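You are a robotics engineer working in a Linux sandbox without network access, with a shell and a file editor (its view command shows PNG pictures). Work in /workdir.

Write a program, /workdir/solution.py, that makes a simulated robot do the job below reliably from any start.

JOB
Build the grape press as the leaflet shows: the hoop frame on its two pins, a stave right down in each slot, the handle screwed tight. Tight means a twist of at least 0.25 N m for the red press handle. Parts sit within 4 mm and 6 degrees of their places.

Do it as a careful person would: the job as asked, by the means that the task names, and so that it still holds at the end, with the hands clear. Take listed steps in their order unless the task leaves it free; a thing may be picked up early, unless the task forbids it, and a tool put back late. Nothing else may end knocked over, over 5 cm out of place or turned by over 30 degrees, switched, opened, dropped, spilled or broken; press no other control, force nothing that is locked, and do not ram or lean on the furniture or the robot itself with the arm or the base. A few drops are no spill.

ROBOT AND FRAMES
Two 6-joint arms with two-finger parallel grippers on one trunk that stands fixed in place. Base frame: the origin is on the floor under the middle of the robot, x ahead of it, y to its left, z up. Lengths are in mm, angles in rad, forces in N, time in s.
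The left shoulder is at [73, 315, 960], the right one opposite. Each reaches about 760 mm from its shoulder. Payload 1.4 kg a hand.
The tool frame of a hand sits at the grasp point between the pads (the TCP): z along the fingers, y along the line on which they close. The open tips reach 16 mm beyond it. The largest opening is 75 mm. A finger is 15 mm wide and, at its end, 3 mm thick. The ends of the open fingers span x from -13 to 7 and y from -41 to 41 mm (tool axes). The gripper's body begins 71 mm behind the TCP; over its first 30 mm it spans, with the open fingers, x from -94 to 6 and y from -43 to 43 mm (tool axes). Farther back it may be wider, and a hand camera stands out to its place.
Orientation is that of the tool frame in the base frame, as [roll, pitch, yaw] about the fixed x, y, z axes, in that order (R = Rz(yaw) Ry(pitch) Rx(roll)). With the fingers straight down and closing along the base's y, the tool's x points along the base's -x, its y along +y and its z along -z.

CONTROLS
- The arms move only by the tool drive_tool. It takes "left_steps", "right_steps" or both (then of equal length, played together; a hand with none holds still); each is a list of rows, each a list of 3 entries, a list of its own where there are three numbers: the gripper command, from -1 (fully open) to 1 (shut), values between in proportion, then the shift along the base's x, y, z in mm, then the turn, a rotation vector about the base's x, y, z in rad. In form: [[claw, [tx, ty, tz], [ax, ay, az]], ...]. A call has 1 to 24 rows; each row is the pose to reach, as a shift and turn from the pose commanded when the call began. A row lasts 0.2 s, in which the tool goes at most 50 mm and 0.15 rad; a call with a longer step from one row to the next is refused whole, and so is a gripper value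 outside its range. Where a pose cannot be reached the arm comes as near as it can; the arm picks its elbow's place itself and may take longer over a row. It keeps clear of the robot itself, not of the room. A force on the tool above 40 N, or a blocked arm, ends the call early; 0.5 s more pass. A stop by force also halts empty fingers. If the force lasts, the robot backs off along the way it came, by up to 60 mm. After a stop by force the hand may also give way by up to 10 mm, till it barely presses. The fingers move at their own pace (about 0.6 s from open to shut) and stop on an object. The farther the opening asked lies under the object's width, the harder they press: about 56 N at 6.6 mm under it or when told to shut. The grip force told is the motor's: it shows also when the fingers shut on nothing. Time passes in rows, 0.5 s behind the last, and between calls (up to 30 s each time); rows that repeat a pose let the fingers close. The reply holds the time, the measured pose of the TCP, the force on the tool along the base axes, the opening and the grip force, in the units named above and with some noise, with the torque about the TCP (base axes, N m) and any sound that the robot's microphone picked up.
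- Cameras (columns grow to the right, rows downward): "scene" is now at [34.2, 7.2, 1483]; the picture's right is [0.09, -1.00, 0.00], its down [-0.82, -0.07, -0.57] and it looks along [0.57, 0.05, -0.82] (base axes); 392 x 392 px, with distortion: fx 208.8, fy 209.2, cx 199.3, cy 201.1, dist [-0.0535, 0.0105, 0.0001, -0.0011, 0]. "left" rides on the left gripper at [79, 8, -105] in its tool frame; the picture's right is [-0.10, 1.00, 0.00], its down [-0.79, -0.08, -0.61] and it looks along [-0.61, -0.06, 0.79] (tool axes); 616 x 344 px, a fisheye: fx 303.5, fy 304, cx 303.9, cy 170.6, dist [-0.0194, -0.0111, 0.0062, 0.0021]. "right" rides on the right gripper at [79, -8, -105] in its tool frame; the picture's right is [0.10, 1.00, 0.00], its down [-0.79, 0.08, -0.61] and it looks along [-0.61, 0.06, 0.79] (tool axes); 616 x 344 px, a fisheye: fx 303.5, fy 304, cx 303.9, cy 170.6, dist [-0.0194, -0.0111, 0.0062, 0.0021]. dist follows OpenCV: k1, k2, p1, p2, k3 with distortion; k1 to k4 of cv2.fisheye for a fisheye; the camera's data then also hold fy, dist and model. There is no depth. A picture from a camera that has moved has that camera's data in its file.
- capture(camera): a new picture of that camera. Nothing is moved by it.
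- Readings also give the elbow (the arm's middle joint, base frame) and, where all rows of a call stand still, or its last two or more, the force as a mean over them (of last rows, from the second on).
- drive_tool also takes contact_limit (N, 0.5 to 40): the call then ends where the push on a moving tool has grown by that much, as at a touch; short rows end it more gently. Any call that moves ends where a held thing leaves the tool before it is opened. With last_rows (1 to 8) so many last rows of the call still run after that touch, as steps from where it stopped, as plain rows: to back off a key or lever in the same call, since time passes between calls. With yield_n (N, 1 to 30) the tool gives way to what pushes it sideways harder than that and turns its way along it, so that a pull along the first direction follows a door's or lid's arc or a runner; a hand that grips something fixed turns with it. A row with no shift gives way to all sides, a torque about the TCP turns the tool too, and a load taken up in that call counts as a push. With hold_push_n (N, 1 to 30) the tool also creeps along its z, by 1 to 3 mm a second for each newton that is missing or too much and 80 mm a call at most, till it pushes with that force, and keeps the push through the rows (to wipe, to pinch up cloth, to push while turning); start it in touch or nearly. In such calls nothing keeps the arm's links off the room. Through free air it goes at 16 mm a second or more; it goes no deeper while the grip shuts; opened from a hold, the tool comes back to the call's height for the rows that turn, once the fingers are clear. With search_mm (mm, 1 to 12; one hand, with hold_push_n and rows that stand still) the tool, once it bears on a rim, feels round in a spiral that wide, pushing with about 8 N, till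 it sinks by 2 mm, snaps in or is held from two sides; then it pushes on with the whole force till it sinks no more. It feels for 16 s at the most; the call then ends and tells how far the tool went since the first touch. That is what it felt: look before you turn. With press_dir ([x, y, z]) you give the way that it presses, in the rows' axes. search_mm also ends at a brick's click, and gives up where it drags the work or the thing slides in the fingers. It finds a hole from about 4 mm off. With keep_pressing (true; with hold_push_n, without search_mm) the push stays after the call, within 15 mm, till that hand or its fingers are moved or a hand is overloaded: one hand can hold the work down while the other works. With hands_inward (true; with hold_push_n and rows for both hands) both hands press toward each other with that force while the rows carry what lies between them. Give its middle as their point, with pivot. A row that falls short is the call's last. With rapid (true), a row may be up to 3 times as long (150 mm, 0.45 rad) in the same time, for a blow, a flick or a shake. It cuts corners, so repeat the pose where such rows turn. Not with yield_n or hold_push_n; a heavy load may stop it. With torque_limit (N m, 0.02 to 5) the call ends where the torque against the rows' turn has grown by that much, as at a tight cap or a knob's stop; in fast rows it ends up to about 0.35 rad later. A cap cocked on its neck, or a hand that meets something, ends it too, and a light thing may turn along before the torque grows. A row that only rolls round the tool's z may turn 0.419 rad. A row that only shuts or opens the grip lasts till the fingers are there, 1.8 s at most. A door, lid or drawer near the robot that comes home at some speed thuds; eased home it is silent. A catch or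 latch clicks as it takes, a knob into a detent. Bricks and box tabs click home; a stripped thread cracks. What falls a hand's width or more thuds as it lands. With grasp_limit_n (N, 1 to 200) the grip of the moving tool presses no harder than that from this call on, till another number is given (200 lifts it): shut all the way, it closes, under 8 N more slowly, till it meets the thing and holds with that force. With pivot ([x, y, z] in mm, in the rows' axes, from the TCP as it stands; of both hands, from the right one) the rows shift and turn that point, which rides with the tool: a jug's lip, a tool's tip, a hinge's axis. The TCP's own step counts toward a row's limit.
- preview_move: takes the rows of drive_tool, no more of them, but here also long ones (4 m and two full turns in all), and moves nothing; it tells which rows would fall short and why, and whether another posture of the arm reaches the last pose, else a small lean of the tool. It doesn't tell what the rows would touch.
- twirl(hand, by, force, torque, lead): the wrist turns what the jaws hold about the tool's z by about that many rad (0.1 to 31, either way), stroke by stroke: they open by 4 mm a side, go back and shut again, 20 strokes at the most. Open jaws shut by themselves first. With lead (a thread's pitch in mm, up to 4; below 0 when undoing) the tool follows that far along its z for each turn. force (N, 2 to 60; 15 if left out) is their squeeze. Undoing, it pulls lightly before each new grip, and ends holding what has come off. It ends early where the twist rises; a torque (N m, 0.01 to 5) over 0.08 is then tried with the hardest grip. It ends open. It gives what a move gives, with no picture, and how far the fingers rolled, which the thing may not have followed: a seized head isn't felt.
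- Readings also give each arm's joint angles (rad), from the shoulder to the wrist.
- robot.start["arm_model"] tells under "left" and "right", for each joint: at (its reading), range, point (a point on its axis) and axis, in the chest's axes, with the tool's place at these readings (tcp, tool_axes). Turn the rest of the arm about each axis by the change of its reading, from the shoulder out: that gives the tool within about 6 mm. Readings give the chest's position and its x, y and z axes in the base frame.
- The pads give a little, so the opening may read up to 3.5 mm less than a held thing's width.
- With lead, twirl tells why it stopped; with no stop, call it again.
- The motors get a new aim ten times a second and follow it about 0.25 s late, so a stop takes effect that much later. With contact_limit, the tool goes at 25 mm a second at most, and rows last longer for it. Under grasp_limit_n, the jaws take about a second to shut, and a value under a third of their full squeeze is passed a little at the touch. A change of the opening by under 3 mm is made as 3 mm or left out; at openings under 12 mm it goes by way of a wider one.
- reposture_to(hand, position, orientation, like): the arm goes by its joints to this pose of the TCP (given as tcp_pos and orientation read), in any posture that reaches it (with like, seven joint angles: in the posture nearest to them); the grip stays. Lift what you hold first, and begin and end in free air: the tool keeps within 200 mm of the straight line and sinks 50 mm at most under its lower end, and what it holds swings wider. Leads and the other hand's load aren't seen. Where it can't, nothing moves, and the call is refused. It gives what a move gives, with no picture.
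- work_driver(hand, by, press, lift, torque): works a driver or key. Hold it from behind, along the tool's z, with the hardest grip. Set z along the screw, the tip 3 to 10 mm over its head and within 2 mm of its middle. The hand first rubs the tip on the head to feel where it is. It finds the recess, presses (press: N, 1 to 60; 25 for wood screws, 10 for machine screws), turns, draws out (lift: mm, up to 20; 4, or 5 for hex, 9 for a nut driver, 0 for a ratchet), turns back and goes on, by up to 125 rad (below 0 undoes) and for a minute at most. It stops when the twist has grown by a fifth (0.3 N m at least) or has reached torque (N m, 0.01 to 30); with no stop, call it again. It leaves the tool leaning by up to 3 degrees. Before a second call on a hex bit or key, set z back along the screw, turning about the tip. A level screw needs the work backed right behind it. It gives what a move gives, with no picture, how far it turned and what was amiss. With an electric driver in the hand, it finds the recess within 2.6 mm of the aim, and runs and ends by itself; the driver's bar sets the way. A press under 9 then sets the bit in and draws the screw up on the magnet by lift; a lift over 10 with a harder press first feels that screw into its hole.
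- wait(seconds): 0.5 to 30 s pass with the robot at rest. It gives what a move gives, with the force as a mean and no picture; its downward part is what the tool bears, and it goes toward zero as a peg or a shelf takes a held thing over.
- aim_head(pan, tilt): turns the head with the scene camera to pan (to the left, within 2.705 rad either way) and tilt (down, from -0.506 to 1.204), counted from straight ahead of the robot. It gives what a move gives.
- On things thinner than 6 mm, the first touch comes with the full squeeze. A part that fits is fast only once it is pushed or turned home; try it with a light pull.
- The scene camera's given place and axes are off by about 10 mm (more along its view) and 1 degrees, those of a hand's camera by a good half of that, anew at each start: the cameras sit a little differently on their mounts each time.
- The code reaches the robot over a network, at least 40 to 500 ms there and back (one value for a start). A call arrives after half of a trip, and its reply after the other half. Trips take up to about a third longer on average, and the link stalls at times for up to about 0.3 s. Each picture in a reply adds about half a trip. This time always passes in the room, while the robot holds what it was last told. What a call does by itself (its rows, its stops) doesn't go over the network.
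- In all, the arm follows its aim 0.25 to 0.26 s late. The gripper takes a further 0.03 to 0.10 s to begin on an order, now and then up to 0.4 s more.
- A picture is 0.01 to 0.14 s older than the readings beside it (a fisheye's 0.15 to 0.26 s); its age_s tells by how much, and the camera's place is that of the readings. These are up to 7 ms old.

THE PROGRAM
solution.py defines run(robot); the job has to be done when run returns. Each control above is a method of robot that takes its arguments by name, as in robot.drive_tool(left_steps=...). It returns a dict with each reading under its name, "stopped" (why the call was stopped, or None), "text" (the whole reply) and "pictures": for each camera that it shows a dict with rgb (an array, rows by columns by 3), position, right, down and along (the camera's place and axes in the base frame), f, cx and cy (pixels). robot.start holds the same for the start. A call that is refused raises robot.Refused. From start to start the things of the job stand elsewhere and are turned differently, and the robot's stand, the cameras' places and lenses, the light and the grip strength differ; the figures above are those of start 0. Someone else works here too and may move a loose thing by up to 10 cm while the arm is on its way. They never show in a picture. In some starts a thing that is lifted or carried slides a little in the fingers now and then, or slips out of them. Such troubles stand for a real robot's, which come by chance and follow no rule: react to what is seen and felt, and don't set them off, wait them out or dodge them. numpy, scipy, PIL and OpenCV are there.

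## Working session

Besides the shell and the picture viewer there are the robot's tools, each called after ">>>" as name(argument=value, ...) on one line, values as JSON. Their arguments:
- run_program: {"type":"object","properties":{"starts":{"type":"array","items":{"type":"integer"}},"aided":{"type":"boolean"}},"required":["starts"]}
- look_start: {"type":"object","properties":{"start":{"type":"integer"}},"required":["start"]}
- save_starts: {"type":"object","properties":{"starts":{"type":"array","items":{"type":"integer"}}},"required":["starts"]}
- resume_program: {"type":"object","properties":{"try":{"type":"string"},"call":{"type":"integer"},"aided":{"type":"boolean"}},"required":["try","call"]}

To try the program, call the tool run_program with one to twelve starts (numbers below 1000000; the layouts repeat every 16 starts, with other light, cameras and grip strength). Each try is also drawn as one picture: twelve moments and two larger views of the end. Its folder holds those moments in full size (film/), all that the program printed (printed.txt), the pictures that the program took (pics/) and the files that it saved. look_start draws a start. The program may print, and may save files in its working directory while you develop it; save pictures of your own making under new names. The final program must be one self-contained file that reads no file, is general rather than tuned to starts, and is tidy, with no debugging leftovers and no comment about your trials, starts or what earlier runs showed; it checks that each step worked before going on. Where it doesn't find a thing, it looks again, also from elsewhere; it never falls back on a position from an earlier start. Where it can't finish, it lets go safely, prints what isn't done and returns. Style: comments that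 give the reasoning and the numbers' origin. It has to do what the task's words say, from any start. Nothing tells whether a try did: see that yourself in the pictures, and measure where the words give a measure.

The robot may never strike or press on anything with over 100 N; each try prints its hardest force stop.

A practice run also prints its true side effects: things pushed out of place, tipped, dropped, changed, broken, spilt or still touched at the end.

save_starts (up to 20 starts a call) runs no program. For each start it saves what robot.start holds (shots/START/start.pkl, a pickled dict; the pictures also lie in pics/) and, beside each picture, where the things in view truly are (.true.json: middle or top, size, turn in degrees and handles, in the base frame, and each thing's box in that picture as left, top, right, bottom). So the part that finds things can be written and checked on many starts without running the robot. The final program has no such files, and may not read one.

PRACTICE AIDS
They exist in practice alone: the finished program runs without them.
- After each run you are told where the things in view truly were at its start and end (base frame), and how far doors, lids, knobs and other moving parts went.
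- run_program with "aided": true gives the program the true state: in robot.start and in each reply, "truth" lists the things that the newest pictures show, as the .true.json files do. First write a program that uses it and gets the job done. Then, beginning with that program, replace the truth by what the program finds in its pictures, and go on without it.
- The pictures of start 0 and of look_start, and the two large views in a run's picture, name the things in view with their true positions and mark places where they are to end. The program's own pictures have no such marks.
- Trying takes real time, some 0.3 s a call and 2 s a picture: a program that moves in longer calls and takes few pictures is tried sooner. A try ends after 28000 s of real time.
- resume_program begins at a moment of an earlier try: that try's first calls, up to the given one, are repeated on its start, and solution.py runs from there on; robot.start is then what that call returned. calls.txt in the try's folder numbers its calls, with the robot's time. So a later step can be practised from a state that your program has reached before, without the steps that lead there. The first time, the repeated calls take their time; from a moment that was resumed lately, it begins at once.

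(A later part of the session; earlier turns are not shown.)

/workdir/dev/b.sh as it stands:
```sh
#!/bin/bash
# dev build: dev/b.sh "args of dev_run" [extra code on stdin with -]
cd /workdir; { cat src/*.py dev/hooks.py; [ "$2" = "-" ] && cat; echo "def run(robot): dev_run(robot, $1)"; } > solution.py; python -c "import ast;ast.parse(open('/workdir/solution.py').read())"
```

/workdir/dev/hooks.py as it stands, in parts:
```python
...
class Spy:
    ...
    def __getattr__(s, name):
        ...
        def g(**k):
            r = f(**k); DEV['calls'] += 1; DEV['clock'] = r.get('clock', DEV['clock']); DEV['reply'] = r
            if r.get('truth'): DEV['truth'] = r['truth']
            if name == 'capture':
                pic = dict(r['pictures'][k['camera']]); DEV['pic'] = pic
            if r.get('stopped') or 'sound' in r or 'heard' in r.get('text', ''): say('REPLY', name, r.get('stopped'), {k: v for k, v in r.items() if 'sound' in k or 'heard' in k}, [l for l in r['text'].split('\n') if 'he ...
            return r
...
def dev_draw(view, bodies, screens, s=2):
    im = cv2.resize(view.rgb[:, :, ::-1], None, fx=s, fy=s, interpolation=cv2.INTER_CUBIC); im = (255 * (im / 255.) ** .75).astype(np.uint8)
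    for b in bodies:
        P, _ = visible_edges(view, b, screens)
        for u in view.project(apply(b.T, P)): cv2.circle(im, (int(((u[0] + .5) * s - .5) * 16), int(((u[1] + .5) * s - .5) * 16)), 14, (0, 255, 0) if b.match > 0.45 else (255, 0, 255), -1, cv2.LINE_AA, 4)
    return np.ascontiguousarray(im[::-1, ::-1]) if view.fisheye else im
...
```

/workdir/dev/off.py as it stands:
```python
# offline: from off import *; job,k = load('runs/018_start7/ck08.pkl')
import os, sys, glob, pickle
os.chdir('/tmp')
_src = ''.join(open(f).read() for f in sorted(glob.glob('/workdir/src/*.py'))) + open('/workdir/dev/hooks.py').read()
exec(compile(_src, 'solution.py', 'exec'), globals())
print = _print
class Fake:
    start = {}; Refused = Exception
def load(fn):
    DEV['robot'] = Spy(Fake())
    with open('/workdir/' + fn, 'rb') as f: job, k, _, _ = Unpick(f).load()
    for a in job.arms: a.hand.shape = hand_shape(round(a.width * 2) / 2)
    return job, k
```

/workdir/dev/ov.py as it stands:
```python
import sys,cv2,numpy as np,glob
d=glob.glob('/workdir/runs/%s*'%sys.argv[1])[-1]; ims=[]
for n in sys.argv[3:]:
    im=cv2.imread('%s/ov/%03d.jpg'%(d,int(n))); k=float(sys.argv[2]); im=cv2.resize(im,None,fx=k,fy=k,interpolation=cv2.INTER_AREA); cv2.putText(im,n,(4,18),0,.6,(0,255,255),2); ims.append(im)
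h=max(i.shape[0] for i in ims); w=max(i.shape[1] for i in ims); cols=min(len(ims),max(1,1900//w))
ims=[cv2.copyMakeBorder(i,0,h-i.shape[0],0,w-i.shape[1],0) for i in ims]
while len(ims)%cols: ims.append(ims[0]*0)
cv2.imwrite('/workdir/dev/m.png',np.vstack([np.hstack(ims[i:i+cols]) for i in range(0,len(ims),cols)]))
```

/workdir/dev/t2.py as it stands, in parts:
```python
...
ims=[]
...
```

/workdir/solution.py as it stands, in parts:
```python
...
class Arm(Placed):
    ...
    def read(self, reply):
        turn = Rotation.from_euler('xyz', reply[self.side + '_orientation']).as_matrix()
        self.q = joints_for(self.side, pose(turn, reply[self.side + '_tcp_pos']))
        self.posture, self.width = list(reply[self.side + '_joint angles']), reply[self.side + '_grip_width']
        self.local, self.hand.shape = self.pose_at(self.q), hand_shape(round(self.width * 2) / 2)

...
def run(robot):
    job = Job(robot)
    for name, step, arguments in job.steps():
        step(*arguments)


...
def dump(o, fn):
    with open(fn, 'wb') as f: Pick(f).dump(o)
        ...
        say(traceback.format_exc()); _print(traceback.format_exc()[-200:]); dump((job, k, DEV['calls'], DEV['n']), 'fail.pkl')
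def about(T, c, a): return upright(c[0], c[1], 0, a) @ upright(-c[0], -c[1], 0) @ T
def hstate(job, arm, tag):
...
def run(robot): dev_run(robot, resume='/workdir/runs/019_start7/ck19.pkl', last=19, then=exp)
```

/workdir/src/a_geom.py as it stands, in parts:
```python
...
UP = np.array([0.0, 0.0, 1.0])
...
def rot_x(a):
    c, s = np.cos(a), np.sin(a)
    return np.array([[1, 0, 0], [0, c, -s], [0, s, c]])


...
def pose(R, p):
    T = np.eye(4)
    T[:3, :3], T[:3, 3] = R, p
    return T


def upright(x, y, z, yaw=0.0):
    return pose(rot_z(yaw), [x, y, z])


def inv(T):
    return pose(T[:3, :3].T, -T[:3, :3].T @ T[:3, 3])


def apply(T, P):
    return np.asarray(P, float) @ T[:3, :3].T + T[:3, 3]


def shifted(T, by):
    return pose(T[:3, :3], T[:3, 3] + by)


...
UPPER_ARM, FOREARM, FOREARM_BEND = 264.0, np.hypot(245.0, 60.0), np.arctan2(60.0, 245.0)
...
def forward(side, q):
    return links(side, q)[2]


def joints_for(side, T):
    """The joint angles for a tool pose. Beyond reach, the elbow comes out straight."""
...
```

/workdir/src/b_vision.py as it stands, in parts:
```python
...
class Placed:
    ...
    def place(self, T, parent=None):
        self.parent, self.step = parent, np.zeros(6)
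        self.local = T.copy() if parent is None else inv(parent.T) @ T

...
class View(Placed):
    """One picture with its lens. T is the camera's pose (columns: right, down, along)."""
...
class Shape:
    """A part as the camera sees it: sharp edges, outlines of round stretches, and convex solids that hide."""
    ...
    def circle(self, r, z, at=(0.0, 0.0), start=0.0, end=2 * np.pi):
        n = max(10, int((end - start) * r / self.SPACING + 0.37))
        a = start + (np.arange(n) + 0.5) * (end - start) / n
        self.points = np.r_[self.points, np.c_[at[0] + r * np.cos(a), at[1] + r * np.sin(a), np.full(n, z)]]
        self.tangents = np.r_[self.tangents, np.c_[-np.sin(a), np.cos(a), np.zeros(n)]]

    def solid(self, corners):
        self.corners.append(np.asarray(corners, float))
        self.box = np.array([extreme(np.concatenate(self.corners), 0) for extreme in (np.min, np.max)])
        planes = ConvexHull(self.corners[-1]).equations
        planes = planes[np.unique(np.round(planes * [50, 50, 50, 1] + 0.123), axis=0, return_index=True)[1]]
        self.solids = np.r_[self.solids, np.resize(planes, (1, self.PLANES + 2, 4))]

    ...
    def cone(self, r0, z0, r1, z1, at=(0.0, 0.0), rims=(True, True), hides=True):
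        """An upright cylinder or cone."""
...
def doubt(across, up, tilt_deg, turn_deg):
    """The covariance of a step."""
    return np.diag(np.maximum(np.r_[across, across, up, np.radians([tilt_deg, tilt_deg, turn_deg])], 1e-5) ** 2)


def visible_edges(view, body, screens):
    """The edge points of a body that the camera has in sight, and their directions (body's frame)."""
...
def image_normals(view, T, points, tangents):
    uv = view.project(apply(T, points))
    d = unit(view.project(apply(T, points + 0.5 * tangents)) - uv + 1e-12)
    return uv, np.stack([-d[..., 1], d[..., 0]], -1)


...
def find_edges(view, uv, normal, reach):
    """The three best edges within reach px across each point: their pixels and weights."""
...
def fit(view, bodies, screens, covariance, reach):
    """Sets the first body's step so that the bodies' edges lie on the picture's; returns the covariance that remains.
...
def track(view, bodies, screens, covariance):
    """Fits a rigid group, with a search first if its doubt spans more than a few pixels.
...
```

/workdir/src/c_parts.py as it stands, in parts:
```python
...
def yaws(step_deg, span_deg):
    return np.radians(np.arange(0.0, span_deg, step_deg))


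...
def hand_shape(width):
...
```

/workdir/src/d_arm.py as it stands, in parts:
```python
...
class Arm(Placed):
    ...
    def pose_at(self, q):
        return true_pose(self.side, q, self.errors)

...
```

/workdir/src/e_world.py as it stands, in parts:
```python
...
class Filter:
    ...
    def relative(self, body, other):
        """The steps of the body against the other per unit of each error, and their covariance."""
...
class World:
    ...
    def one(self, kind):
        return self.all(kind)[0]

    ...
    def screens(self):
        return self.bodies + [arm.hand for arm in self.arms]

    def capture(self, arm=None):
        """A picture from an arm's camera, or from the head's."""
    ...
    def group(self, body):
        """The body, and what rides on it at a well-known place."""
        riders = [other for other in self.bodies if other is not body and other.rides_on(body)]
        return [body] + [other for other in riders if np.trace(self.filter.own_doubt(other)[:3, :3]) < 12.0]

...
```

```bash
cd /workdir && grep -E "=====|grip (collar|handle)| H |range" runs/020_start7/log.txt | cut -c1-200; sed -i "s/DEV\['reply'\] = r$/DEV['reply'] = r if 'left_force' in r else DEV.get('reply')/" dev/hooks.py && python - <<'E'
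s=open('solution.py').read()
a=s.index('def about('); b=s.index('def run(robot): dev_run')
open('/tmp/exp1.py','w').write(s[a:b])
E
dev/b.sh "resume='/workdir/runs/020_start7/ck20.pkl', last=19, then=exp" - < /tmp/exp1.py; grep -n "last, k" dev/hooks.py | head -2
```

```text
   0.0 c359 ===== 19 collar
   0.0 c359 grip collar right hold [ 0.   0.   0.   8.  36.8 56. ] tilt 25 turns 0 132 0.3s
 814.1 c379 ===== end
 814.1 c379 grip handle right hold [ 0.  0.  0.  7. 31. 47.] tilt 25 turns 180 132 0.2s
 832.4 c389 range [-60.  65.]
 850.8 c395 H over xyz [ -0.5   0.7 182.3] tilt [-0.3  0.4] yaw 108.8 lag [  0.2 -12.   -8.4  10.4  -0.8  -1.2] F [0.6, 0.3, -2.3] [0.01, -0.01, -0.03]
 852.2 c396 H down xyz [ -1.4  -0.2 181.7] tilt [-0.2  0.6] yaw 108.8 lag [ -0.8 -25.2  34.3 -19.1  -4.1  -0.2] F [2.4, 2.0, -1.4] [-0.02, -0.04, -0.04]
 853.6 c397 H down xyz [ -2.   -0.7 180.5] tilt [0.1 0.4] yaw 108.8 lag [ -1.8 -17.3  34.1 -19.8  -5.4   1. ] F [2.2, 0.3, -0.1] [-0.01, -0.03, 0.02]
 855.0 c398 H down xyz [ -1.5  -0.2 177.8] tilt [ 0.  -0.2] yaw 108.8 lag [ -3.3  -5.9  22.3 -12.7   2.1   1.3] F [3.0, 0.5, 0.6] [-0.04, -0.02, 0.01]
 856.4 c399 H down xyz [ -0.4   1.  175.1] tilt [ 0.1 -0.5] yaw 108.9 lag [ -0.7  -3.5  26.9 -17.8   4.   -2.9] F [1.9, -0.6, 0.0] [0.04, 0.04, 0.01]
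 857.6 c400 H push xyz [ -0.5   0.7 173.9] tilt [ 0.2 -0.5] yaw 108.5 lag [-0.9  9.  -1.7  3.9  3.5  4.1] F [-1.0, -1.7, 0.6] [0.04, 0.1, -0.01]
84:        dump((job, min(last, k) + 1, DEV['calls'], DEV['n']), 'ck%02d.pkl' % (min(last, k) + 1)); say('===== end')
```

```bash
cd /workdir && cat > /tmp/t.py <<'E'
import sys; sys.path.insert(0,'/workdir/dev')
from off import *
np.set_printoptions(precision=3)
for f,i in (('019',0),('020',1)):
    job,k=load('runs/%s_start7/fail.pkl'%f); a=job.arms[i]
    print(a.q,a.aim,'cmd',joints_for(a.side,a.commanded),'bend',a.q[2]-FOREARM_BEND, a.posture); print(a.lags*1e3)
E
python /tmp/t.py; grep -A12 "range" runs/020_start7/log.txt | cut -c1-190 | head -8; python - <<'E'
import pickle
s=pickle.load(open('/workdir/shots/7/start.pkl','rb'))
print([(round(j['at'],2),j['range']) for j in s['arm_model']['right']['joints']] if 'joints' in s['arm_model']['right'] else s['arm_model']['right'].keys())
E
```

```text
[-0.933  1.389  0.583  0.301 -0.086 -0.062] [-0.935  1.386  0.561  0.314 -0.086 -0.063] cmd [-0.93   1.372  0.552  0.318 -0.082 -0.059] bend 0.34284475896670474 [0.934, 1.389, 0.0, 0.585, 0.298, 1.485, -0.061]
[[ -3.    -10.077  -9.233   5.929  -5.5    -5.   ]
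 [  5.165   9.277  -4.469   3.847   4.216   3.617]]
[0.737 0.868 0.727 1.291 0.414 1.09 ] [0.736 0.877 0.725 1.295 0.417 1.094] cmd [0.74  0.878 0.732 1.3   0.42  1.095] bend 0.48676689568230624 [0.737, 0.864, 0.0, 0.735, 1.286, 1.157, -1.089]
[[-3.    -9.613 -2.957 -1.596 -5.5   -5.   ]
 [ 3.318  1.131 -0.017  0.147  8.562  1.463]]
 832.4 c389 range [-60.  65.]
 843.2 c391   settle right 2 at [422.   53.2 951.2] miss [0.2 0.8 3.5] [ 9.3 -2.8 -2. ] lag [-0.8 -3.8 -7.   1.5  4.6 -2.4]
 843.2 c392 look 84 right !base:0.29/1008(0.0,0.0) hand:0.76/114(0.3,0.1)
 850.8 c395   settle right 3 at [423.   54.9 946.9] miss [-0.9 -0.7  7.7] [ 6.  -7.5 -0.9] lag [  0.2 -12.   -8.4  10.4  -0.8  -1.2]
 850.8 c395 H over xyz [ -0.5   0.7 182.3] tilt [-0.3  0.4] yaw 108.8 lag [  0.2 -12.   -8.4  10.4  -0.8  -1.2] F [0.6, 0.3, -2.3] [0.01, -0.01, -0.03]
 852.2 c396   slide [-0. -0. -5.] short [ 0.  -1.4  3.3] F [2.4, 2.0, -1.4] lag [ -0.8 -25.2  34.3 -19.1  -4.1  -0.2]
 852.2 c396 H down xyz [ -1.4  -0.2 181.7] tilt [-0.2  0.6] yaw 108.8 lag [ -0.8 -25.2  34.3 -19.1  -4.1  -0.2] F [2.4, 2.0, -1.4] [-0.02, -0.04, -0.04]
 853.6 c397   slide [-0. -0. -5.] short [ 0.6 -1.9 -0.5] F [2.2, 0.3, -0.1] lag [ -1.8 -17.3  34.1 -19.8  -5.4   1. ]
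dict_keys(['at', 'range', 'point', 'axis', 'slides', 'tcp', 'tool_axes'])
```

```bash
cd /workdir && { cat src/a_geom.py; cat <<'E'
import pickle
def run(robot):
    side='right'; log=[]
    for bend in (0.3, 0.6, 1.4):
        q=np.array([-0.9, 0.95-bend/2, FOREARM_BEND+bend, 0,0,0]); q[3]=np.pi-0.5-q[1]-q[2]
        T0=forward(side,q)
        r=robot.reposture_to(hand=side,position=T0[:3,3].tolist(),orientation=Rotation.from_matrix(T0[:3,:3]).as_euler('xyz').tolist())
        z=0
        for dz in [-4]*6+[4]*6+[-24,24,-24]:
            r=robot.drive_tool(right_steps=[[-1,[0,0,dz*k/2],[0,0,0]] for k in (1,2,2)]); z+=dz
            log.append((bend,z,shifted(T0,z*UP),r['right_tcp_pos'],r['right_orientation'],r['right_joint angles']))
    pickle.dump(log,open('log.pkl','wb'))
E
} > solution.py
```

```text
(no output)
```

>>> run_program(starts=[7])

```text
start 7: the program ran to its end; ended at 68 s after 48 calls; force stops 0; side effects: none; picture: runs/021_start7/film.png
truly, at the start (base frame, mm): grape press base middle [408.0, 57.0, 830.0], turned -88.0 degrees; steel strainer middle [536.0, -158.0, 751.0], turned 174.0 degrees; round pressing board middle [484.0, -389.0, 755.0], turned 129.0 degrees; pressing block middle [418.0, -136.0, 749.0], turned -83.0 degrees; pressing block middle [342.0, -186.0, 749.0], turned -107.0 degrees; pressing block middle [258.0, -170.0, 749.0], turned 64.0 degrees; brass thrust collar middle [456.0, -264.0, 751.0], turned -69.0 degrees; slotted hoop frame middle [490.0, 339.0, 782.0], turned -97.0 degrees; oak stave middle [263.0, 443.0, 802.0], turned -81.0 degrees; oak stave middle [269.0, 402.0, 802.0], turned -81.0 degrees; oak stave middle [276.0, 360.0, 802.0], turned -81.0 degrees; oak stave middle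 [282.0, 319.0, 802.0], turned -81.0 degrees; oak stave middle [288.0, 277.0, 802.0], turned -81.0 degrees; oak stave middle [295.0, 236.0, 802.0], turned -81.0 degrees; oak stave middle [315.0, 451.0, 802.0], turned -81.0 degrees; oak stave middle [321.0, 410.0, 802.0], turned -81.0 degrees
truly, at the end (base frame, mm): grape press base middle [408.0, 57.0, 830.0], turned -88.0 degrees; steel strainer middle [536.0, -158.0, 751.0], turned 174.0 degrees; round pressing board middle [484.0, -389.0, 755.0], turned 129.0 degrees; pressing block middle [418.0, -136.0, 749.0], turned -83.0 degrees; pressing block middle [342.0, -186.0, 749.0], turned -107.0 degrees; pressing block middle [258.0, -170.0, 749.0], turned 64.0 degrees; brass thrust collar middle [456.0, -264.0, 751.0], turned -69.0 degrees; slotted hoop frame middle [490.0, 339.0, 782.0], turned -97.0 degrees; oak stave middle [263.0, 443.0, 802.0], turned -81.0 degrees; oak stave middle [269.0, 402.0, 802.0], turned -81.0 degrees; oak stave middle [276.0, 360.0, 802.0], turned -81.0 degrees; oak stave middle [282.0, 319.0, 802.0], turned -81.0 degrees; oak stave middle [288.0, 277.0, 802.0], turned -81.0 degrees; oak stave middle [295.0, 236.0, 802.0], turned -81.0 degrees; oak stave middle [315.0, 451.0, 802.0], turned -81.0 degrees; oak stave middle [321.0, 410.0, 802.0], turned -81.0 degrees
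```

```bash
cd /workdir && cat > /tmp/t.py <<'E'
import sys; sys.path.insert(0,'/workdir/dev')
from off import *
for b,z,T,p,o,j in pickle.load(open('/workdir/runs/021_start7/log.pkl','rb')):
    qc=joints_for('right',T); qr=joints_for('right',pose(Rotation.from_euler('xyz',o).as_matrix(),p))
    qj=np.array([-j[0] if False else j[0],j[1],j[3],j[4],np.pi/2-j[5],-j[6]])
    print(b,z,'cmd-joint',(qc-qj)[:4]*1e3,'poseIK-joint',(qr-qj)*1e3,'z miss %.1f'%(p[2]-T[2,3]), 'q',qj[1:4]*1e3)
E
python /tmp/t.py
```

```text
0.3 -4 cmd-joint [  4.  -28.6  30.5 -23.3] poseIK-joint [-0.1  3.9 -6.6  5.3  0.  -0.1] z miss -6.9 q [ 808.  565. 1290.]
0.3 -8 cmd-joint [  4.  -29.3  32.  -24. ] poseIK-joint [ 0.1  0.9 -1.1  0.9 -0.1 -0.3] z miss -6.6 q [ 792.  611. 1260.]
0.3 -12 cmd-joint [  4.  -26.4  27.1 -22.1] poseIK-joint [-0.2  2.3 -3.7  2.   0.1  0. ] z miss -6.4 q [ 775.  658. 1230.]
0.3 -16 cmd-joint [  4.  -22.5  21.2 -17.2] poseIK-joint [ 0.7 -1.9  4.1 -2.7 -0.4 -0.8] z miss -5.9 q [ 759.  702. 1199.]
0.3 -20 cmd-joint [  4.  -19.   13.3 -11.8] poseIK-joint [-0.1  2.5 -3.2  3.3  0.  -0.1] z miss -6.5 q [ 745.  745. 1169.]
0.3 -24 cmd-joint [  4.  -21.2  13.9 -13.2] poseIK-joint [-0.4  1.3 -4.3  2.6  0.1  0.1] z miss -6.5 q [ 738.  777. 1147.]
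0.3 -20 cmd-joint [  4.  -11.    2.3  -4.8] poseIK-joint [-0.3 -0.8 -1.3  0.6  0.1  0.1] z miss -4.3 q [ 737.  756. 1162.]
0.3 -16 cmd-joint [ 4.   1.5 -6.8  3.8] poseIK-joint [-0.2  2.3 -6.5  3.8 -0.   0. ] z miss -0.5 q [ 735.  730. 1178.]
0.3 -12 cmd-joint [ 4.  10.6 -5.9  4.9] poseIK-joint [ 0.   0.6 -0.3  0.4 -0.1 -0.2] z miss 3.5 q [ 738.  691. 1203.]
0.3 -8 cmd-joint [ 4.  10.7 -8.   6. ] poseIK-joint [ 0.3 -0.3  0.1 -0.2 -0.3 -0.4] z miss 3.3 q [ 752.  651. 1230.]
0.3 -4 cmd-joint [4.  8.4 2.5 1.7] poseIK-joint [ 0.1  0.7  0.9  2.  -0.2 -0.3] z miss 4.2 q [ 771.  593. 1265.]
0.3 0 cmd-joint [  2.   16.  -16.8   9.4] poseIK-joint [-1.1  1.4 -2.2  1.3 -0.6 -1. ] z miss 3.3 q [ 784.  557. 1292.]
0.3 -24 cmd-joint [  2.  -18.2  10.9  -9.2] poseIK-joint [-1.   0.3 -0.1  1.4 -0.1 -0.2] z miss -6.4 q [ 735.  780. 1143.]
0.3 0 cmd-joint [  2.   13.  -12.8   8.4] poseIK-joint [-1.   1.9 -5.   2.7  0.3  0.7] z miss 3.5 q [ 787.  553. 1293.]
0.3 -24 cmd-joint [  2.  -20.2  17.9 -13.2] poseIK-joint [-1.5 -3.1  4.1 -3.4  0.6  1.2] z miss -4.8 q [ 737.  773. 1147.]
0.6 -4 cmd-joint [  2.  -18.   10.1  -8.5] poseIK-joint [-1.1 -0.3  0.8  0.1  0.5  0.8] z miss -6.1 q [ 660.  860. 1138.]
0.6 -8 cmd-joint [  4.  -18.2   8.5  -6.7] poseIK-joint [ 0.5 -0.1 -0.6  1.3  0.7  0.2] z miss -6.3 q [ 653.  890. 1115.]
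0.6 -12 cmd-joint [  2.  -17.6   9.5  -8.3] poseIK-joint [-1.5  1.4 -3.   2.3  0.7  0.2] z miss -5.8 q [ 646.  916. 1096.]
0.6 -16 cmd-joint [  2.  -18.4   7.3  -7.3] poseIK-joint [-1.5 -0.4 -0.3 -0.7  0.7  0.2] z miss -6.6 q [ 641.  944. 1075.]
0.6 -20 cmd-joint [  2.  -14.5   3.9  -3.8] poseIK-joint [-0.7 -1.2  2.5 -0.7  0.3 -0.5] z miss -6.1 q [ 632.  972. 1052.]
0.6 -24 cmd-joint [  2.  -15.1   4.6  -5.8] poseIK-joint [-0.9  0.9 -2.3  1.9  0.4 -0.4] z miss -6.0 q [ 628.  995. 1035.]
0.6 -20 cmd-joint [  2.   -9.5 -10.1   4.2] poseIK-joint [-1.1 -0.2  1.5 -1.7  0.5 -0.2] z miss -7.7 q [ 627.  986. 1044.]
0.6 -16 cmd-joint [ 2.  -4.4 -8.7  8.7] poseIK-joint [-1.1 -1.6  1.2  0.1  0.4 -0.2] z miss -3.8 q [ 627.  960. 1059.]
0.6 -12 cmd-joint [ 2.   1.4 -9.5  5.7] poseIK-joint [-0.8 -2.3  2.4 -2.5  0.3 -0.5] z miss -1.4 q [ 627.  935. 1082.]
0.6 -8 cmd-joint [  2.    7.8 -12.5   8.3] poseIK-joint [-0.8 -1.1  0.7  0.  -0.2 -1.3] z miss 0.7 q [ 627.  911. 1100.]
0.6 -4 cmd-joint [ 2.  12.  -7.9  5.5] poseIK-joint [-0.1 -0.6  2.6 -2.4 -0.1 -0.1] z miss 3.3 q [ 630.  878. 1124.]
0.6 0 cmd-joint [ 2.  11.  -7.8  4.4] poseIK-joint [-1.2 -1.5  4.4 -3.3  0.5 -0.1] z miss 2.7 q [ 639.  848. 1147.]
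0.6 -24 cmd-joint [  2.  -19.1   8.6  -7.8] poseIK-joint [-0.2  1.6 -1.5  1.5 -1.9 -1. ] z miss -7.3 q [ 632.  991. 1037.]
0.6 0 cmd-joint [ 2.   9.  -4.8  3.4] poseIK-joint [-1.2 -1.2  0.6  0.2  0.4 -0.1] z miss 3.4 q [ 641.  845. 1148.]
0.6 -24 cmd-joint [  2.  -19.1   6.6  -7.8] poseIK-joint [-1.4  1.3 -0.3  0.6  0.6  0. ] z miss -8.1 q [ 632.  993. 1037.]
1.4 -4 cmd-joint [  4.  -12.7   8.4  -9.1] poseIK-joint [-1.  -0.4 -0.1  0.   1.7  0.1] z miss -2.8 q [ 264. 1646.  745.]
1.4 -8 cmd-joint [ 4.  -9.1  5.4 -7.7] poseIK-joint [-1.4 -0.8  2.6 -2.2  1.9  0.5] z miss -2.8 q [ 262. 1663.  728.]
1.4 -12 cmd-joint [ 6.  -7.3  8.1 -7.2] poseIK-joint [ 0.5  1.5 -1.3  1.4  2.   0.5] z miss -1.1 q [ 262. 1674.  712.]
1.4 -16 cmd-joint [ 4.  -7.3  7.5 -6.6] poseIK-joint [-1.  -2.1  0.7 -1.   2.2  1. ] z miss -0.3 q [ 264. 1688.  696.]
1.4 -20 cmd-joint [ 2.  -5.   6.6 -7.1] poseIK-joint [-1.3 -1.  -0.6  0.2  1.9  0.4] z miss 0.2 q [ 264. 1702.  681.]
1.4 -24 cmd-joint [ 2.  -2.5 11.6 -9.4] poseIK-joint [-2.1 -0.3 -0.6  1.5  2.3  1. ] z miss 2.2 q [ 264. 1710.  668.]
1.4 -20 cmd-joint [ 4.  -5.  -1.4  5.9] poseIK-joint [-0.1 -0.9 -0.6  2.1  2.3  1.1] z miss -1.6 q [ 264. 1710.  668.]
1.4 -16 cmd-joint [  2.   -7.3 -13.5   7.4] poseIK-joint [-1.  -1.9 -1.   0.5  1.7  0.1] z miss -5.7 q [ 264. 1709.  682.]
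1.4 -12 cmd-joint [ 2.  -7.3 -8.9  4.8] poseIK-joint [-0.6  0.4  0.4  0.8 -0.5 -0.3] z miss -5.8 q [ 262. 1691.  700.]
1.4 -8 cmd-joint [ 2.  -9.1 -8.6  3.3] poseIK-joint [-1.  -0.5  1.7 -0.7  1.7  0.1] z miss -6.5 q [ 262. 1677.  717.]
1.4 -4 cmd-joint [  2.  -10.7  -5.6   2.9] poseIK-joint [ 1.  -0.8  0.5 -0.2 -1.2 -1.6] z miss -5.7 q [ 262. 1660.  733.]
1.4 0 cmd-joint [  2.  -12.   -3.8   2.4] poseIK-joint [-0.5 -0.5  1.4 -1.3  1.5 -0.3] z miss -6.0 q [ 262. 1644.  749.]
1.4 -24 cmd-joint [ 2.  -2.5  7.6 -4.4] poseIK-joint [-1.5 -1.8  1.1  0.2  2.   0.6] z miss 1.4 q [ 264. 1714.  663.]
1.4 0 cmd-joint [  2.  -12.   -7.8   2.4] poseIK-joint [-0.8 -0.6  1.9 -2.7  1.6 -0.1] z miss -7.3 q [ 262. 1648.  749.]
1.4 -24 cmd-joint [ 2.  -2.5  7.6 -8.4] poseIK-joint [-1.2 -2.1  1.9 -1.1  1.9  0.3] z miss 1.1 q [ 264. 1714.  667.]
```

```bash
cd /workdir && grep look runs/020_start7/log.txt | cut -c1-150; python dev/ov.py 020 .75 80 84 85 87
```

```text
 784.5 c363 look 77 right base:0.73/203(1.2,0.1) coll:0.86/88(0.6,0.0)
 787.8 c365 look 78 right base:0.72/120(0.2,0.0) coll:0.86/87(0.8,0.0)
 795.3 c370 look 79 right base:0.78/212(0.8,0.1) coll:1.00/78(0.6,0.3)
 803.4 c373 look 80 right base:0.55/966(1.5,0.1) rack:0.98/290(0.8,0.1) coll:0.94/78(0.1,0.1)
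 821.8 c382 look 81 right hand:0.77/125(1.2,0.3)
 824.7 c384 look 82 right hand:0.73/135(0.9,0.1)
 832.4 c389 look 83 right hand:0.70/114(1.3,0.4)
 843.2 c392 look 84 right !base:0.29/1008(0.0,0.0) hand:0.76/114(0.3,0.1)
 857.6 c401 look 85 right base:0.59/1039(0.9,0.0) hand:0.66/114(0.4,0.1)[ WARN:0@0.038] global loadsave.cpp:275 findDecoder imread_('/workdir/runs/020_start7/ov/087.jpg'): can't open/read file: check file path/integrity
Traceback (most recent call last):
  File "/workdir/dev/ov.py", line 4, in <module>
    im=cv2.imread('%s/ov/%03d.jpg'%(d,int(n))); k=float(sys.argv[2]); im=cv2.resize(im,None,fx=k,fy=k,interpolation=cv2.INTER_AREA); cv2.putText(im,n,(4,18),0,.6,(0,255,255),2); ims.append(im)
                                                                         ~~~~~~~~~~^^^^^^^^^^^^^^^^^^^^^^^^^^^^^^^^^^^^^^^^^^^^^^^^
cv2.error: OpenCV(4.12.0) /io/opencv/modules/imgproc/src/resize.cpp:4208: error: (-215:Assertion failed) !ssize.empty() in function 'resize'
```

View /workdir/dev/m.png

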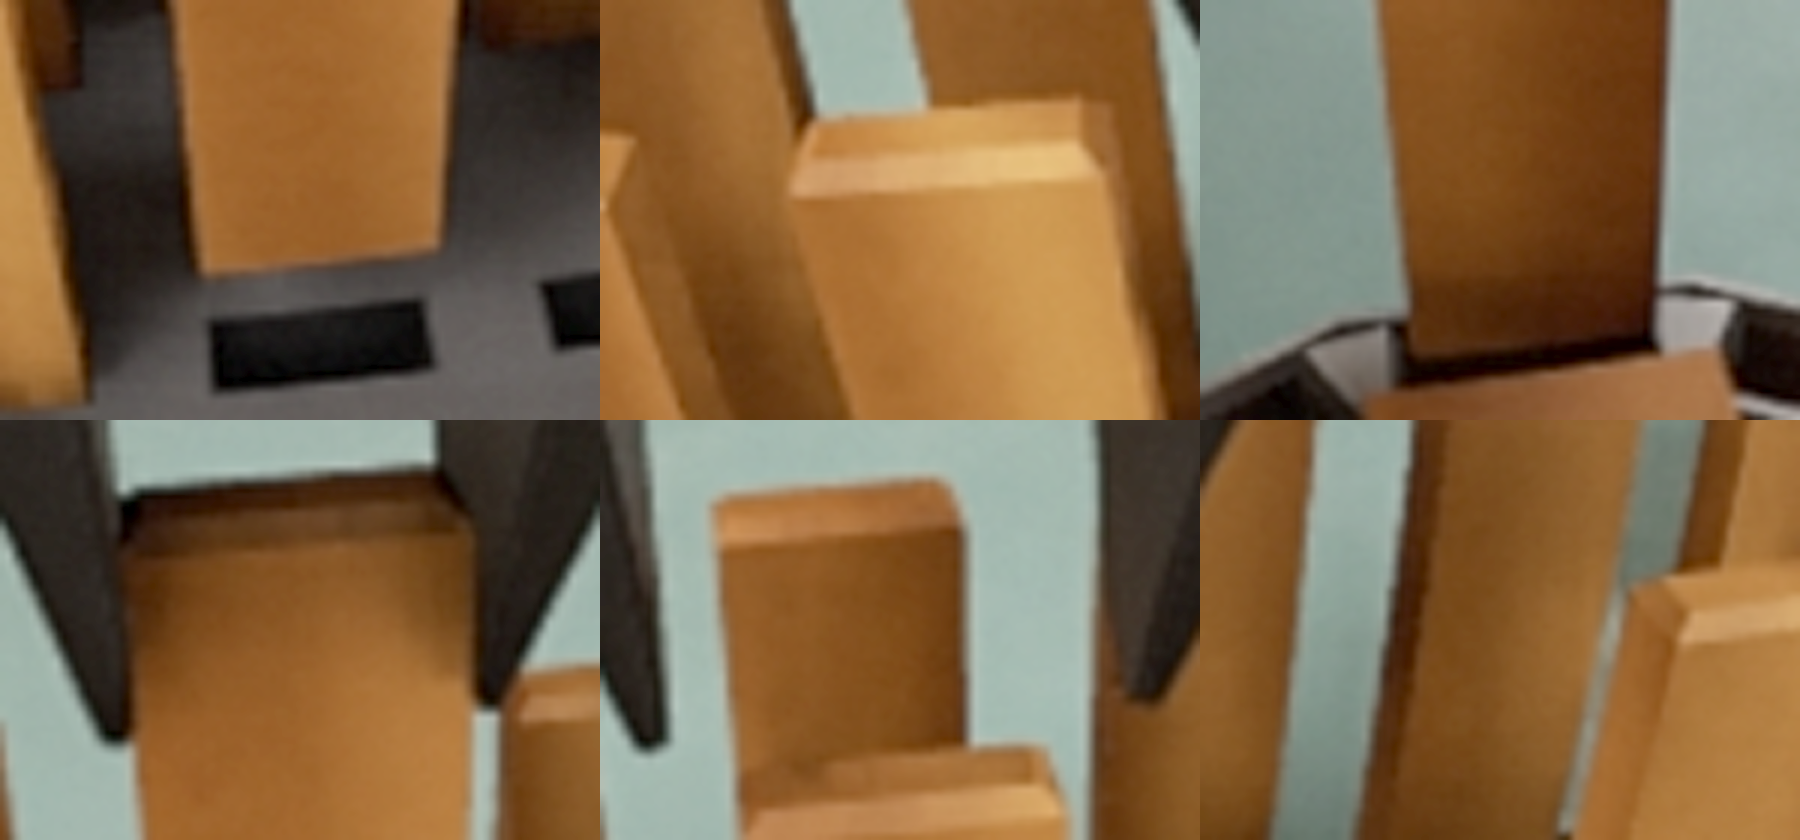

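```bash
cd /workdir && sed -i 's/^for n in sys.argv\[3:\]:/import os\nfor n in [n for n in sys.argv[3:] if os.path.exists("%s\/ov\/%03d.jpg"%(d,int(n)))]:/' dev/ov.py && python dev/ov.py 020 .7 80 83 84 85
```

```text
(no output)
```

View /workdir/dev/m.png

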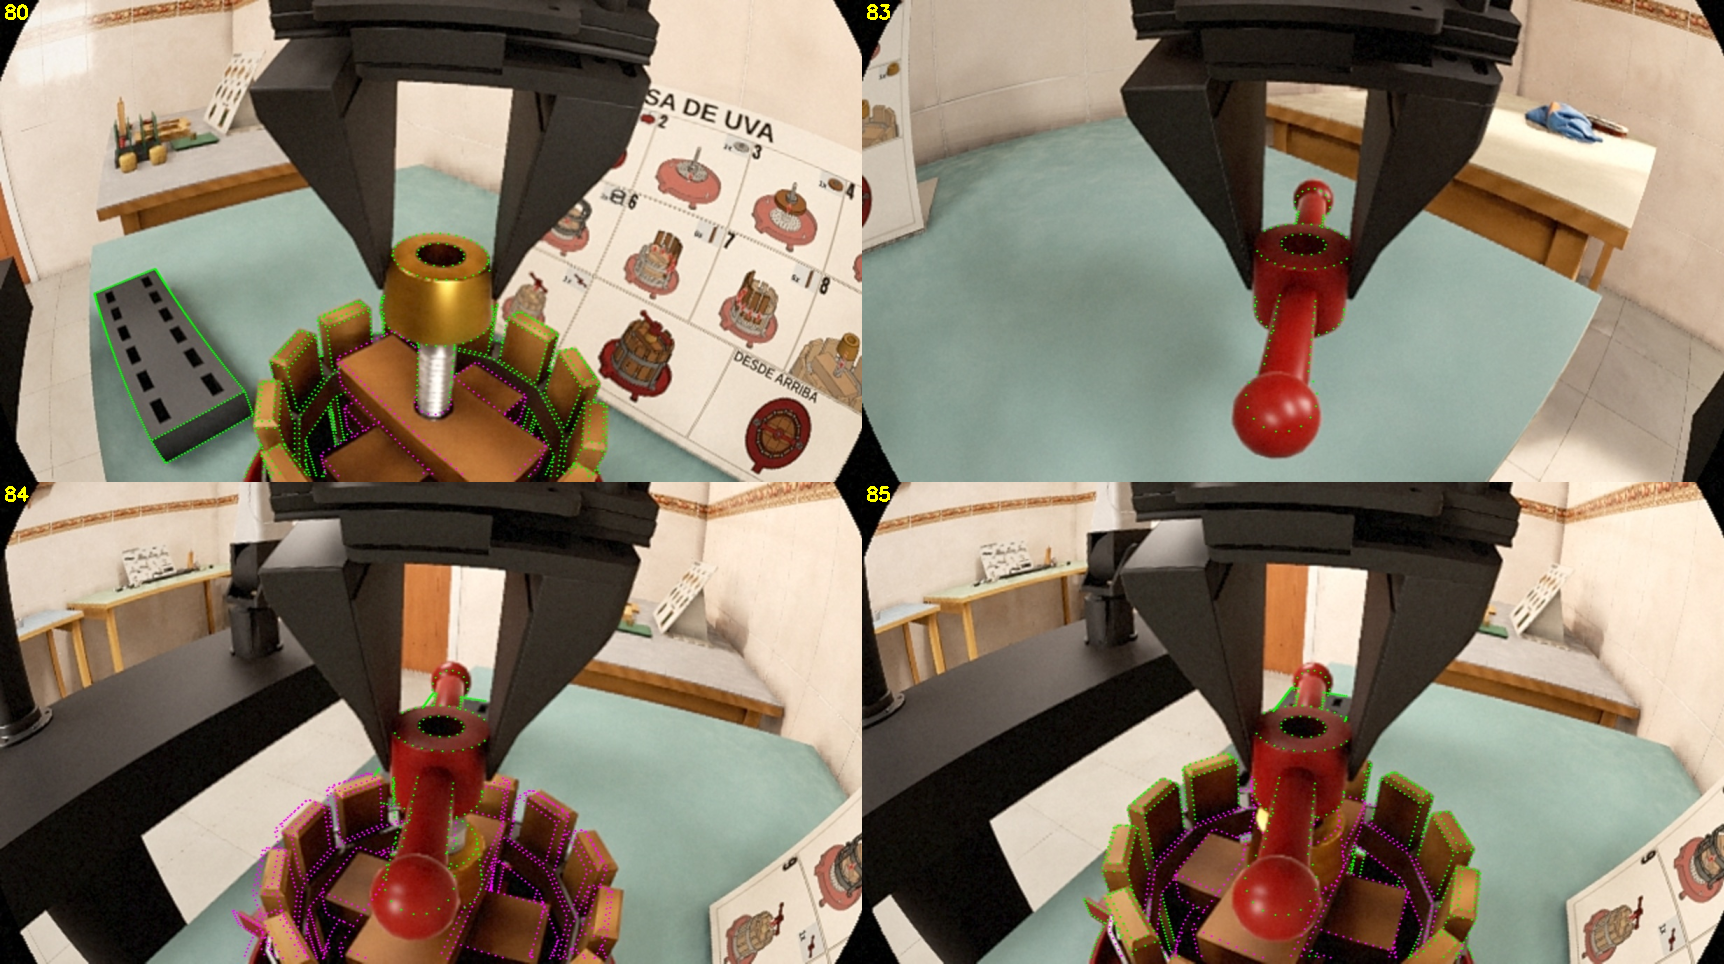

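```bash
cd /workdir && ls runs/020_start7/pics/*right.json | tail -4; cat > /tmp/t.py <<'E'
import sys,json; sys.path.insert(0,'/workdir/dev')
from off import *
job,k=load('runs/020_start7/fail.pkl'); a=job.arms[1]
fs=sorted(glob.glob('/workdir/runs/020_start7/pics/*right.json'))
def given(f):
    d=json.load(open(f)); return pose(np.c_[d['right'],d['down'],d['along']],d['position']),d
G,d=given(fs[-1]); mount=inv(forward('right',a.q))@G; print(mount[:3,3], list(d))
for f in fs[-6:]:
    G,d=given(f); q=joints_for('right',G@inv(mount)); print(f[-16:],a.pose_at(q)[:3,3],q*57.3,d.get('age_s'))
E
python /tmp/t.py; grep -B1 "look 8[0-4]" runs/020_start7/log.txt | grep -v look | cut -c1-150
```

```text
runs/020_start7/pics/436_right.json
runs/020_start7/pics/441_right.json
runs/020_start7/pics/445_right.json
runs/020_start7/pics/454_right.json
[  80.1   -7.3 -104.4] ['position', 'right', 'down', 'along', 'f', 'cx', 'cy', 'fy', 'dist', 'model', 'age_s']
s/425_right.json [417.6  53.7 956.2] [45.8 37.1 60.9 53.   0.1 -3.4] 0.252
s/434_right.json [ 307.4 -381.4  821.2] [-15.4  -3.3 148.1  11.  -12.1 -30.4] 0.245
s/436_right.json [ 306.1 -380.   792.1] [-15.    3.  151.2   1.7 -12.2 -30.1] 0.241
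s/441_right.json [ 303.2 -378.   817.7] [-14.9  -3.  148.5  11.1 -12.  -30.1] 0.235
s/445_right.json [422.4  52.4 951.1] [42.1 53.4 31.7 81.4 23.7 63. ] 0.241
s/454_right.json [422.5  53.8 938.5] [42.2 49.7 41.7 73.9 23.7 62.5] 0.251
 803.4 c372   settle right 2 at [417.2  54.5 956.6] miss [-0.2 -0.8 -0.2] [-9.4 -0.7 -3.8] lag [ 1.6  4.  -6.9  8.9 -8.6 -2.4]
--
 821.8 c381   settle right 2 at [ 307.7 -380.8  821.6] miss [-1.6  1.  -2.2] [-0.3  2.5  1.9] lag [ 3.1  1.3  8.  -6.5 -1.4 -0.6]
 824.7 c383   settle right 1 at [ 306.3 -379.4  791.7] miss [ 0.4 -0.3 -0.2] [ 1.2 -3.7 -1.8] lag [-2.3 -0.1  1.6 -4.8  2.1 -0.3]
--
 832.4 c388   slide [ 0.  0. 55.] short [ 3.2 -1.8  2.5] F [-0.3, -1.2, -2.2] lag [-1.9 -6.3 -4.4 -4.1 -2.8 -0.5]
--
 843.2 c391   settle right 2 at [422.   53.2 951.2] miss [0.2 0.8 3.5] [ 9.3 -2.8 -2. ] lag [-0.8 -3.8 -7.   1.5  4.6 -2.4]
```

```bash
cd /workdir && cat >> dev/off.py <<'E'
import json
def pic_of(f):
    d = json.load(open(f)); d['rgb'] = cv2.imread(f[:-4] + 'png')[:, :, ::-1]; return d
def view_at(job, f, mounts={}):
    """sets the arm to the picture's reading and returns the view"""
    w = job.world; name = f.split('_')[-1][:-5]; v = View(pic_of(f), w.teal.get(name))
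    if name != 'scene':
        a = [a for a in job.arms if a.side == name][0]; s = 1 if name == 'left' else -1
        R = np.c_[[-0.10 * s, 1, 0], [-0.79, -0.08 * s, -0.61], [-0.61, -0.06 * s, 0.79]]; u, _, vt = np.linalg.svd(R)
        a.q = joints_for(name, v.given @ inv(mounts.get(name, pose(u @ vt, [79, 8 * s, -105])))); a.local = a.pose_at(a.q)
    v.place(w.eyes[name].T, w.eyes[name]); return v
E
cat > /tmp/t.py <<'E'
import sys; sys.path.insert(0,'/workdir/dev')
from off import *
job,k=load('runs/020_start7/fail.pkl'); a=job.arms[1]; w=job.world; b=w.one('base')
fs=sorted(glob.glob('/workdir/runs/020_start7/pics/*right.json'))
mount=inv(forward('right',a.q))@View(pic_of(fs[-1])).given
for f in fs[-2:]:
    v=view_at(job,f,{'right':mount}); g=w.group(b)
    H,P=w.filter.relative(b,v); print(np.sqrt(np.diag(P))*[1,1,1,1e3,1e3,1e3])
    for C in (P,P*9,doubt(4,4,1,1)):
        b.step=np.zeros(6); m,_=track(v,g,w.screens(),C); T=b.T; s=b.step.copy(); b.step=np.zeros(6)
        print(f[-14:],round(m,2),'top moved',apply(T,[0,0,170])-apply(b.T,[0,0,170]),s[3:]*1e3)
E
python /tmp/t.py
```

```text
[0.4 0.4 0.3 2.3 2.2 2.1]
445_right.json 0.21 top moved [ 0.1 -0.1 -0.1] [0.  0.  0.3]
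445_right.json 0.48 top moved [ 3.2  0.2 -0.4] [ 4.6 -0.5 -2. ]
445_right.json 0.6 top moved [ 4.5 -0.8  1.2] [ 0.4 -2.1 -5.7]
[0.4 0.4 0.3 2.3 2.2 2.1]
454_right.json 0.59 top moved [-0.   0.2 -0. ] [-0.5 -0.3 -0.2]
454_right.json 0.6 top moved [-0.1  0.3 -0.1] [-2.1 -1.4 -0.8]
454_right.json 0.6 top moved [-0.1  0.3 -0.1] [-3.3 -2.3 -1.1]
```

```bash
cd /workdir && python - <<'E'
import glob,json,collections
d=collections.defaultdict(set)
for f in glob.glob('shots/*/pics/*.true.json')+glob.glob('shots/*/*.true.json'):
    t=json.load(open(f)); t=t if isinstance(t,list) else t.get('things',t)
    for x in t:
        if isinstance(x,dict): d[x.get('name')].add((f.split('/')[1],tuple(x.get('size',()))))
for k,v in d.items():
    c=collections.Counter(s for _,s in v); print(k,c.most_common(4))
E
cat > /tmp/t.py <<'E'
import sys; sys.path.insert(0,'/workdir/dev')
import off; from off import *
job,k=load('runs/020_start7/fail.pkl'); a=job.arms[1]; w=job.world; h=w.one('handle')
fs=sorted(glob.glob('/workdir/runs/020_start7/pics/*right.json'))
mount=inv(forward('right',a.q))@View(pic_of(fs[-1])).given
def shp(arm,ball,rod,z,hub,top):
    shape = Shape('red')
    shape.cone(hub, 0.0, hub, top); shape.circle(7.1, top)
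    for side in (-1, 1):
        root, neck, end = (np.array([side * r, 0.0, z]) for r in (hub, arm - ball, arm))
        shape.rounds.append((root, neck, rod, rod))
        shape.solid([p + rod * rot_x(a)[:, 1] for p in (root, end) for a in yaws(60, 360)])
        shape.balls.append((end, ball)); shape.solid(end + 0.65 * ball * np.array(list(itertools.product((-1, 1), repeat=3))))
    return shape
v=view_at(job,fs[-3],{'right':mount})
res=[]
for p in itertools.product((56,60,62,64,66),(7.5,8,8.5),(5,5.5),(14,15.4),(15.5,),(25,)):
    h.shape=shp(*p); h.step=np.zeros(6); fit(v,[h],w.screens(),doubt(1,1,1.5,1.5),5); res.append((round(h.match,2),p,h.step*[1,1,1,57,57,57]))
res.sort(key=lambda r:-r[0])
for r in res[:6]: print(r)
E
python /tmp/t.py
```

```text
grape press base [((224.0, 248.0, 180.0), 16)]
steel strainer [((112.0, 112.0, 22.0), 16)]
round pressing board [((112.0, 112.0, 30.0), 16)]
pressing block [((96.0, 34.0, 18.0), 16)]
brass thrust collar [((40.0, 40.0, 22.0), 16)]
slotted hoop frame [((204.0, 159.0, 84.0), 16)]
oak stave [((26.0, 10.0, 115.0), 16)]
(np.float64(0.77), (60, 7.5, 5.5, 14, 15.5, 25), array([-0.4,  0.4,  0.2,  0.7,  0.9, -0.2]))
(np.float64(0.77), (62, 8, 5.5, 14, 15.5, 25), array([-0.5,  0.4,  0.4,  0.3,  0.5, -0.2]))
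(np.float64(0.76), (62, 8.5, 5.5, 14, 15.5, 25), array([-0.1,  0.2,  0.2,  0.4,  0.5, -0.2]))
(np.float64(0.76), (62, 8.5, 5.5, 15.4, 15.5, 25), array([-0.4,  0.3,  0.5, -0.1,  0. , -0.3]))
(np.float64(0.76), (64, 8, 5.5, 15.4, 15.5, 25), array([-0.4,  0.3,  0.1,  1. ,  1.1, -0.1]))
(np.float64(0.75), (60, 8, 5.5, 15.4, 15.5, 25), array([-0.5,  0.4,  0.3,  0.5,  0.7, -0.2]))
```

```bash
cd /workdir && cat > solution.py <<'E'
def run(robot):
    for cam in ('right','scene'):
        r=robot.capture(camera=cam)
        for t in r.get('truth') or []:
            if 'handle' in str(t.get('name')) or 'rack' in str(t.get('name')) or 'leaflet' in str(t.get('name')): print(t)
E
```

```text
(no output)
```

>>> resume_program(try="020_start7", call=383, aided=true)

```text
start 7: the program ran to its end; ended at 826 s after 2 calls; force stops 0; side effects: none; picture: runs/022_start7/film.png
truly, at the start (base frame, mm): grape press base middle [408.0, 57.0, 830.0], turned -88.0 degrees; steel strainer middle [536.0, -158.0, 751.0], turned 174.0 degrees; round pressing board middle [484.0, -389.0, 755.0], turned 129.0 degrees; pressing block middle [418.0, -136.0, 749.0], turned -83.0 degrees; pressing block middle [342.0, -186.0, 749.0], turned -107.0 degrees; pressing block middle [258.0, -170.0, 749.0], turned 64.0 degrees; brass thrust collar middle [456.0, -264.0, 751.0], turned -69.0 degrees; slotted hoop frame middle [490.0, 339.0, 782.0], turned -97.0 degrees; oak stave middle [263.0, 443.0, 802.0], turned -81.0 degrees; oak stave middle [269.0, 402.0, 802.0], turned -81.0 degrees; oak stave middle [276.0, 360.0, 802.0], turned -81.0 degrees; oak stave middle [282.0, 319.0, 802.0], turned -81.0 degrees; oak stave middle [288.0, 277.0, 802.0], turned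 -81.0 degrees; oak stave middle [295.0, 236.0, 802.0], turned -81.0 degrees; oak stave middle [315.0, 451.0, 802.0], turned -81.0 degrees; oak stave middle [321.0, 410.0, 802.0], turned -81.0 degrees
truly, at the end (base frame, mm): grape press base middle [408.0, 57.0, 830.0], turned -88.0 degrees; round pressing board middle [419.0, 59.0, 811.0], turned -175.0 degrees; pressing block middle [417.0, 56.0, 871.0], turned -87.0 degrees; pressing block middle [417.0, 57.0, 853.0], turned -176.0 degrees; pressing block middle [418.0, 59.0, 835.0], turned 92.0 degrees; brass thrust collar middle [417.0, 57.0, 891.0], turned -27.0 degrees; slotted hoop frame middle [419.0, 58.0, 816.0], turned -89.0 degrees; oak stave middle [451.0, 118.0, 832.0], turned 151.0 degrees; oak stave middle [487.0, 60.0, 832.0], turned -88.0 degrees; oak stave middle [454.0, 0.0, 832.0], turned -149.0 degrees; oak stave middle [421.0, -10.0, 832.0], turned -179.0 degrees; oak stave middle [479.0, 26.0, 832.0], turned -118.0 degrees; oak stave middle [477.0, 94.0, 832.0], turned -58.0 degrees; oak stave middle [387.0, -2.0, 832.0], turned 152.0 degrees; oak stave middle [351.0, 56.0, 832.0], turned -89.0 degrees; oak stave middle [383.0, 116.0, 832.0], turned -149.0 degrees
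```

```bash
cd /workdir && python - <<'E'
s=open('/tmp/t.py').read()
s=s[:s.index("v=view_at")]+'''
held=h.local.copy(); v=view_at(job,fs[-4],{'right':mount})
tab=upright(307,-379,740,np.radians(134))
def score(p,draw=False):
    h.shape=shp(*p); tot=0; ims=[]
    for f in fs[-5:-1]:
        v=views[f]; view_at_q(f)
        if f in fs[-5:-3]: h.place(poses.get(f,tab))
        else: h.place(a.T@held,a)
        if f in fs[-5:-3] and f not in poses:
            track(v,[h],w.screens(),doubt(8,2,.3,5)); poses[f]=h.T; h.place(h.T)
        fit(v,[h],w.screens(),doubt(2,1,1,1.5),4)
        P,t=visible_edges(v,h,w.screens()); uv,n=image_normals(v,h.T,P,t); found,wt=find_edges(v,uv,n,3)
        g=np.sum((found-uv[:,None])*n[:,None],-1); tot+=np.mean(np.max(wt*np.exp(-.5*(g/.8)**2),1))
        if draw: ims.append(dev_draw(v,[h],w.screens(),2)[200:,400:850])
    if draw: cv2.imwrite('/workdir/dev/m.png',np.hstack(ims))
    return tot/4
views={};qs={};poses={}
for f in fs[-5:-1]: views[f]=view_at(job,f,{'right':mount}); qs[f]=a.q
def view_at_q(f): a.q=qs[f]; a.local=a.pose_at(a.q); a.hand.shape=hand_shape(47 if f in fs[-5:-3] else 31)
p=np.array([61,8,5.5,14.5,15.5,25.]); best=score(p)
for st in (1,.5,.25):
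  for it in range(4):
    for i in range(6):
        for d in (-st,st):
            q=p.copy(); q[i]+=d; s=score(q)
            if s>best: best,p=s,q
  print(p.tolist(),best)
score(p,True)
'''
open('/tmp/t2.py','w').write(s)
E
python /tmp/t2.py
```

```text
[61.0, 9.0, 5.5, 15.5, 15.5, 25.0] 0.7109858170906016
[61.0, 9.0, 5.5, 15.5, 15.5, 25.0] 0.7109858170906016
[61.25, 9.0, 5.5, 16.0, 15.5, 25.5] 0.7223565039917194
```

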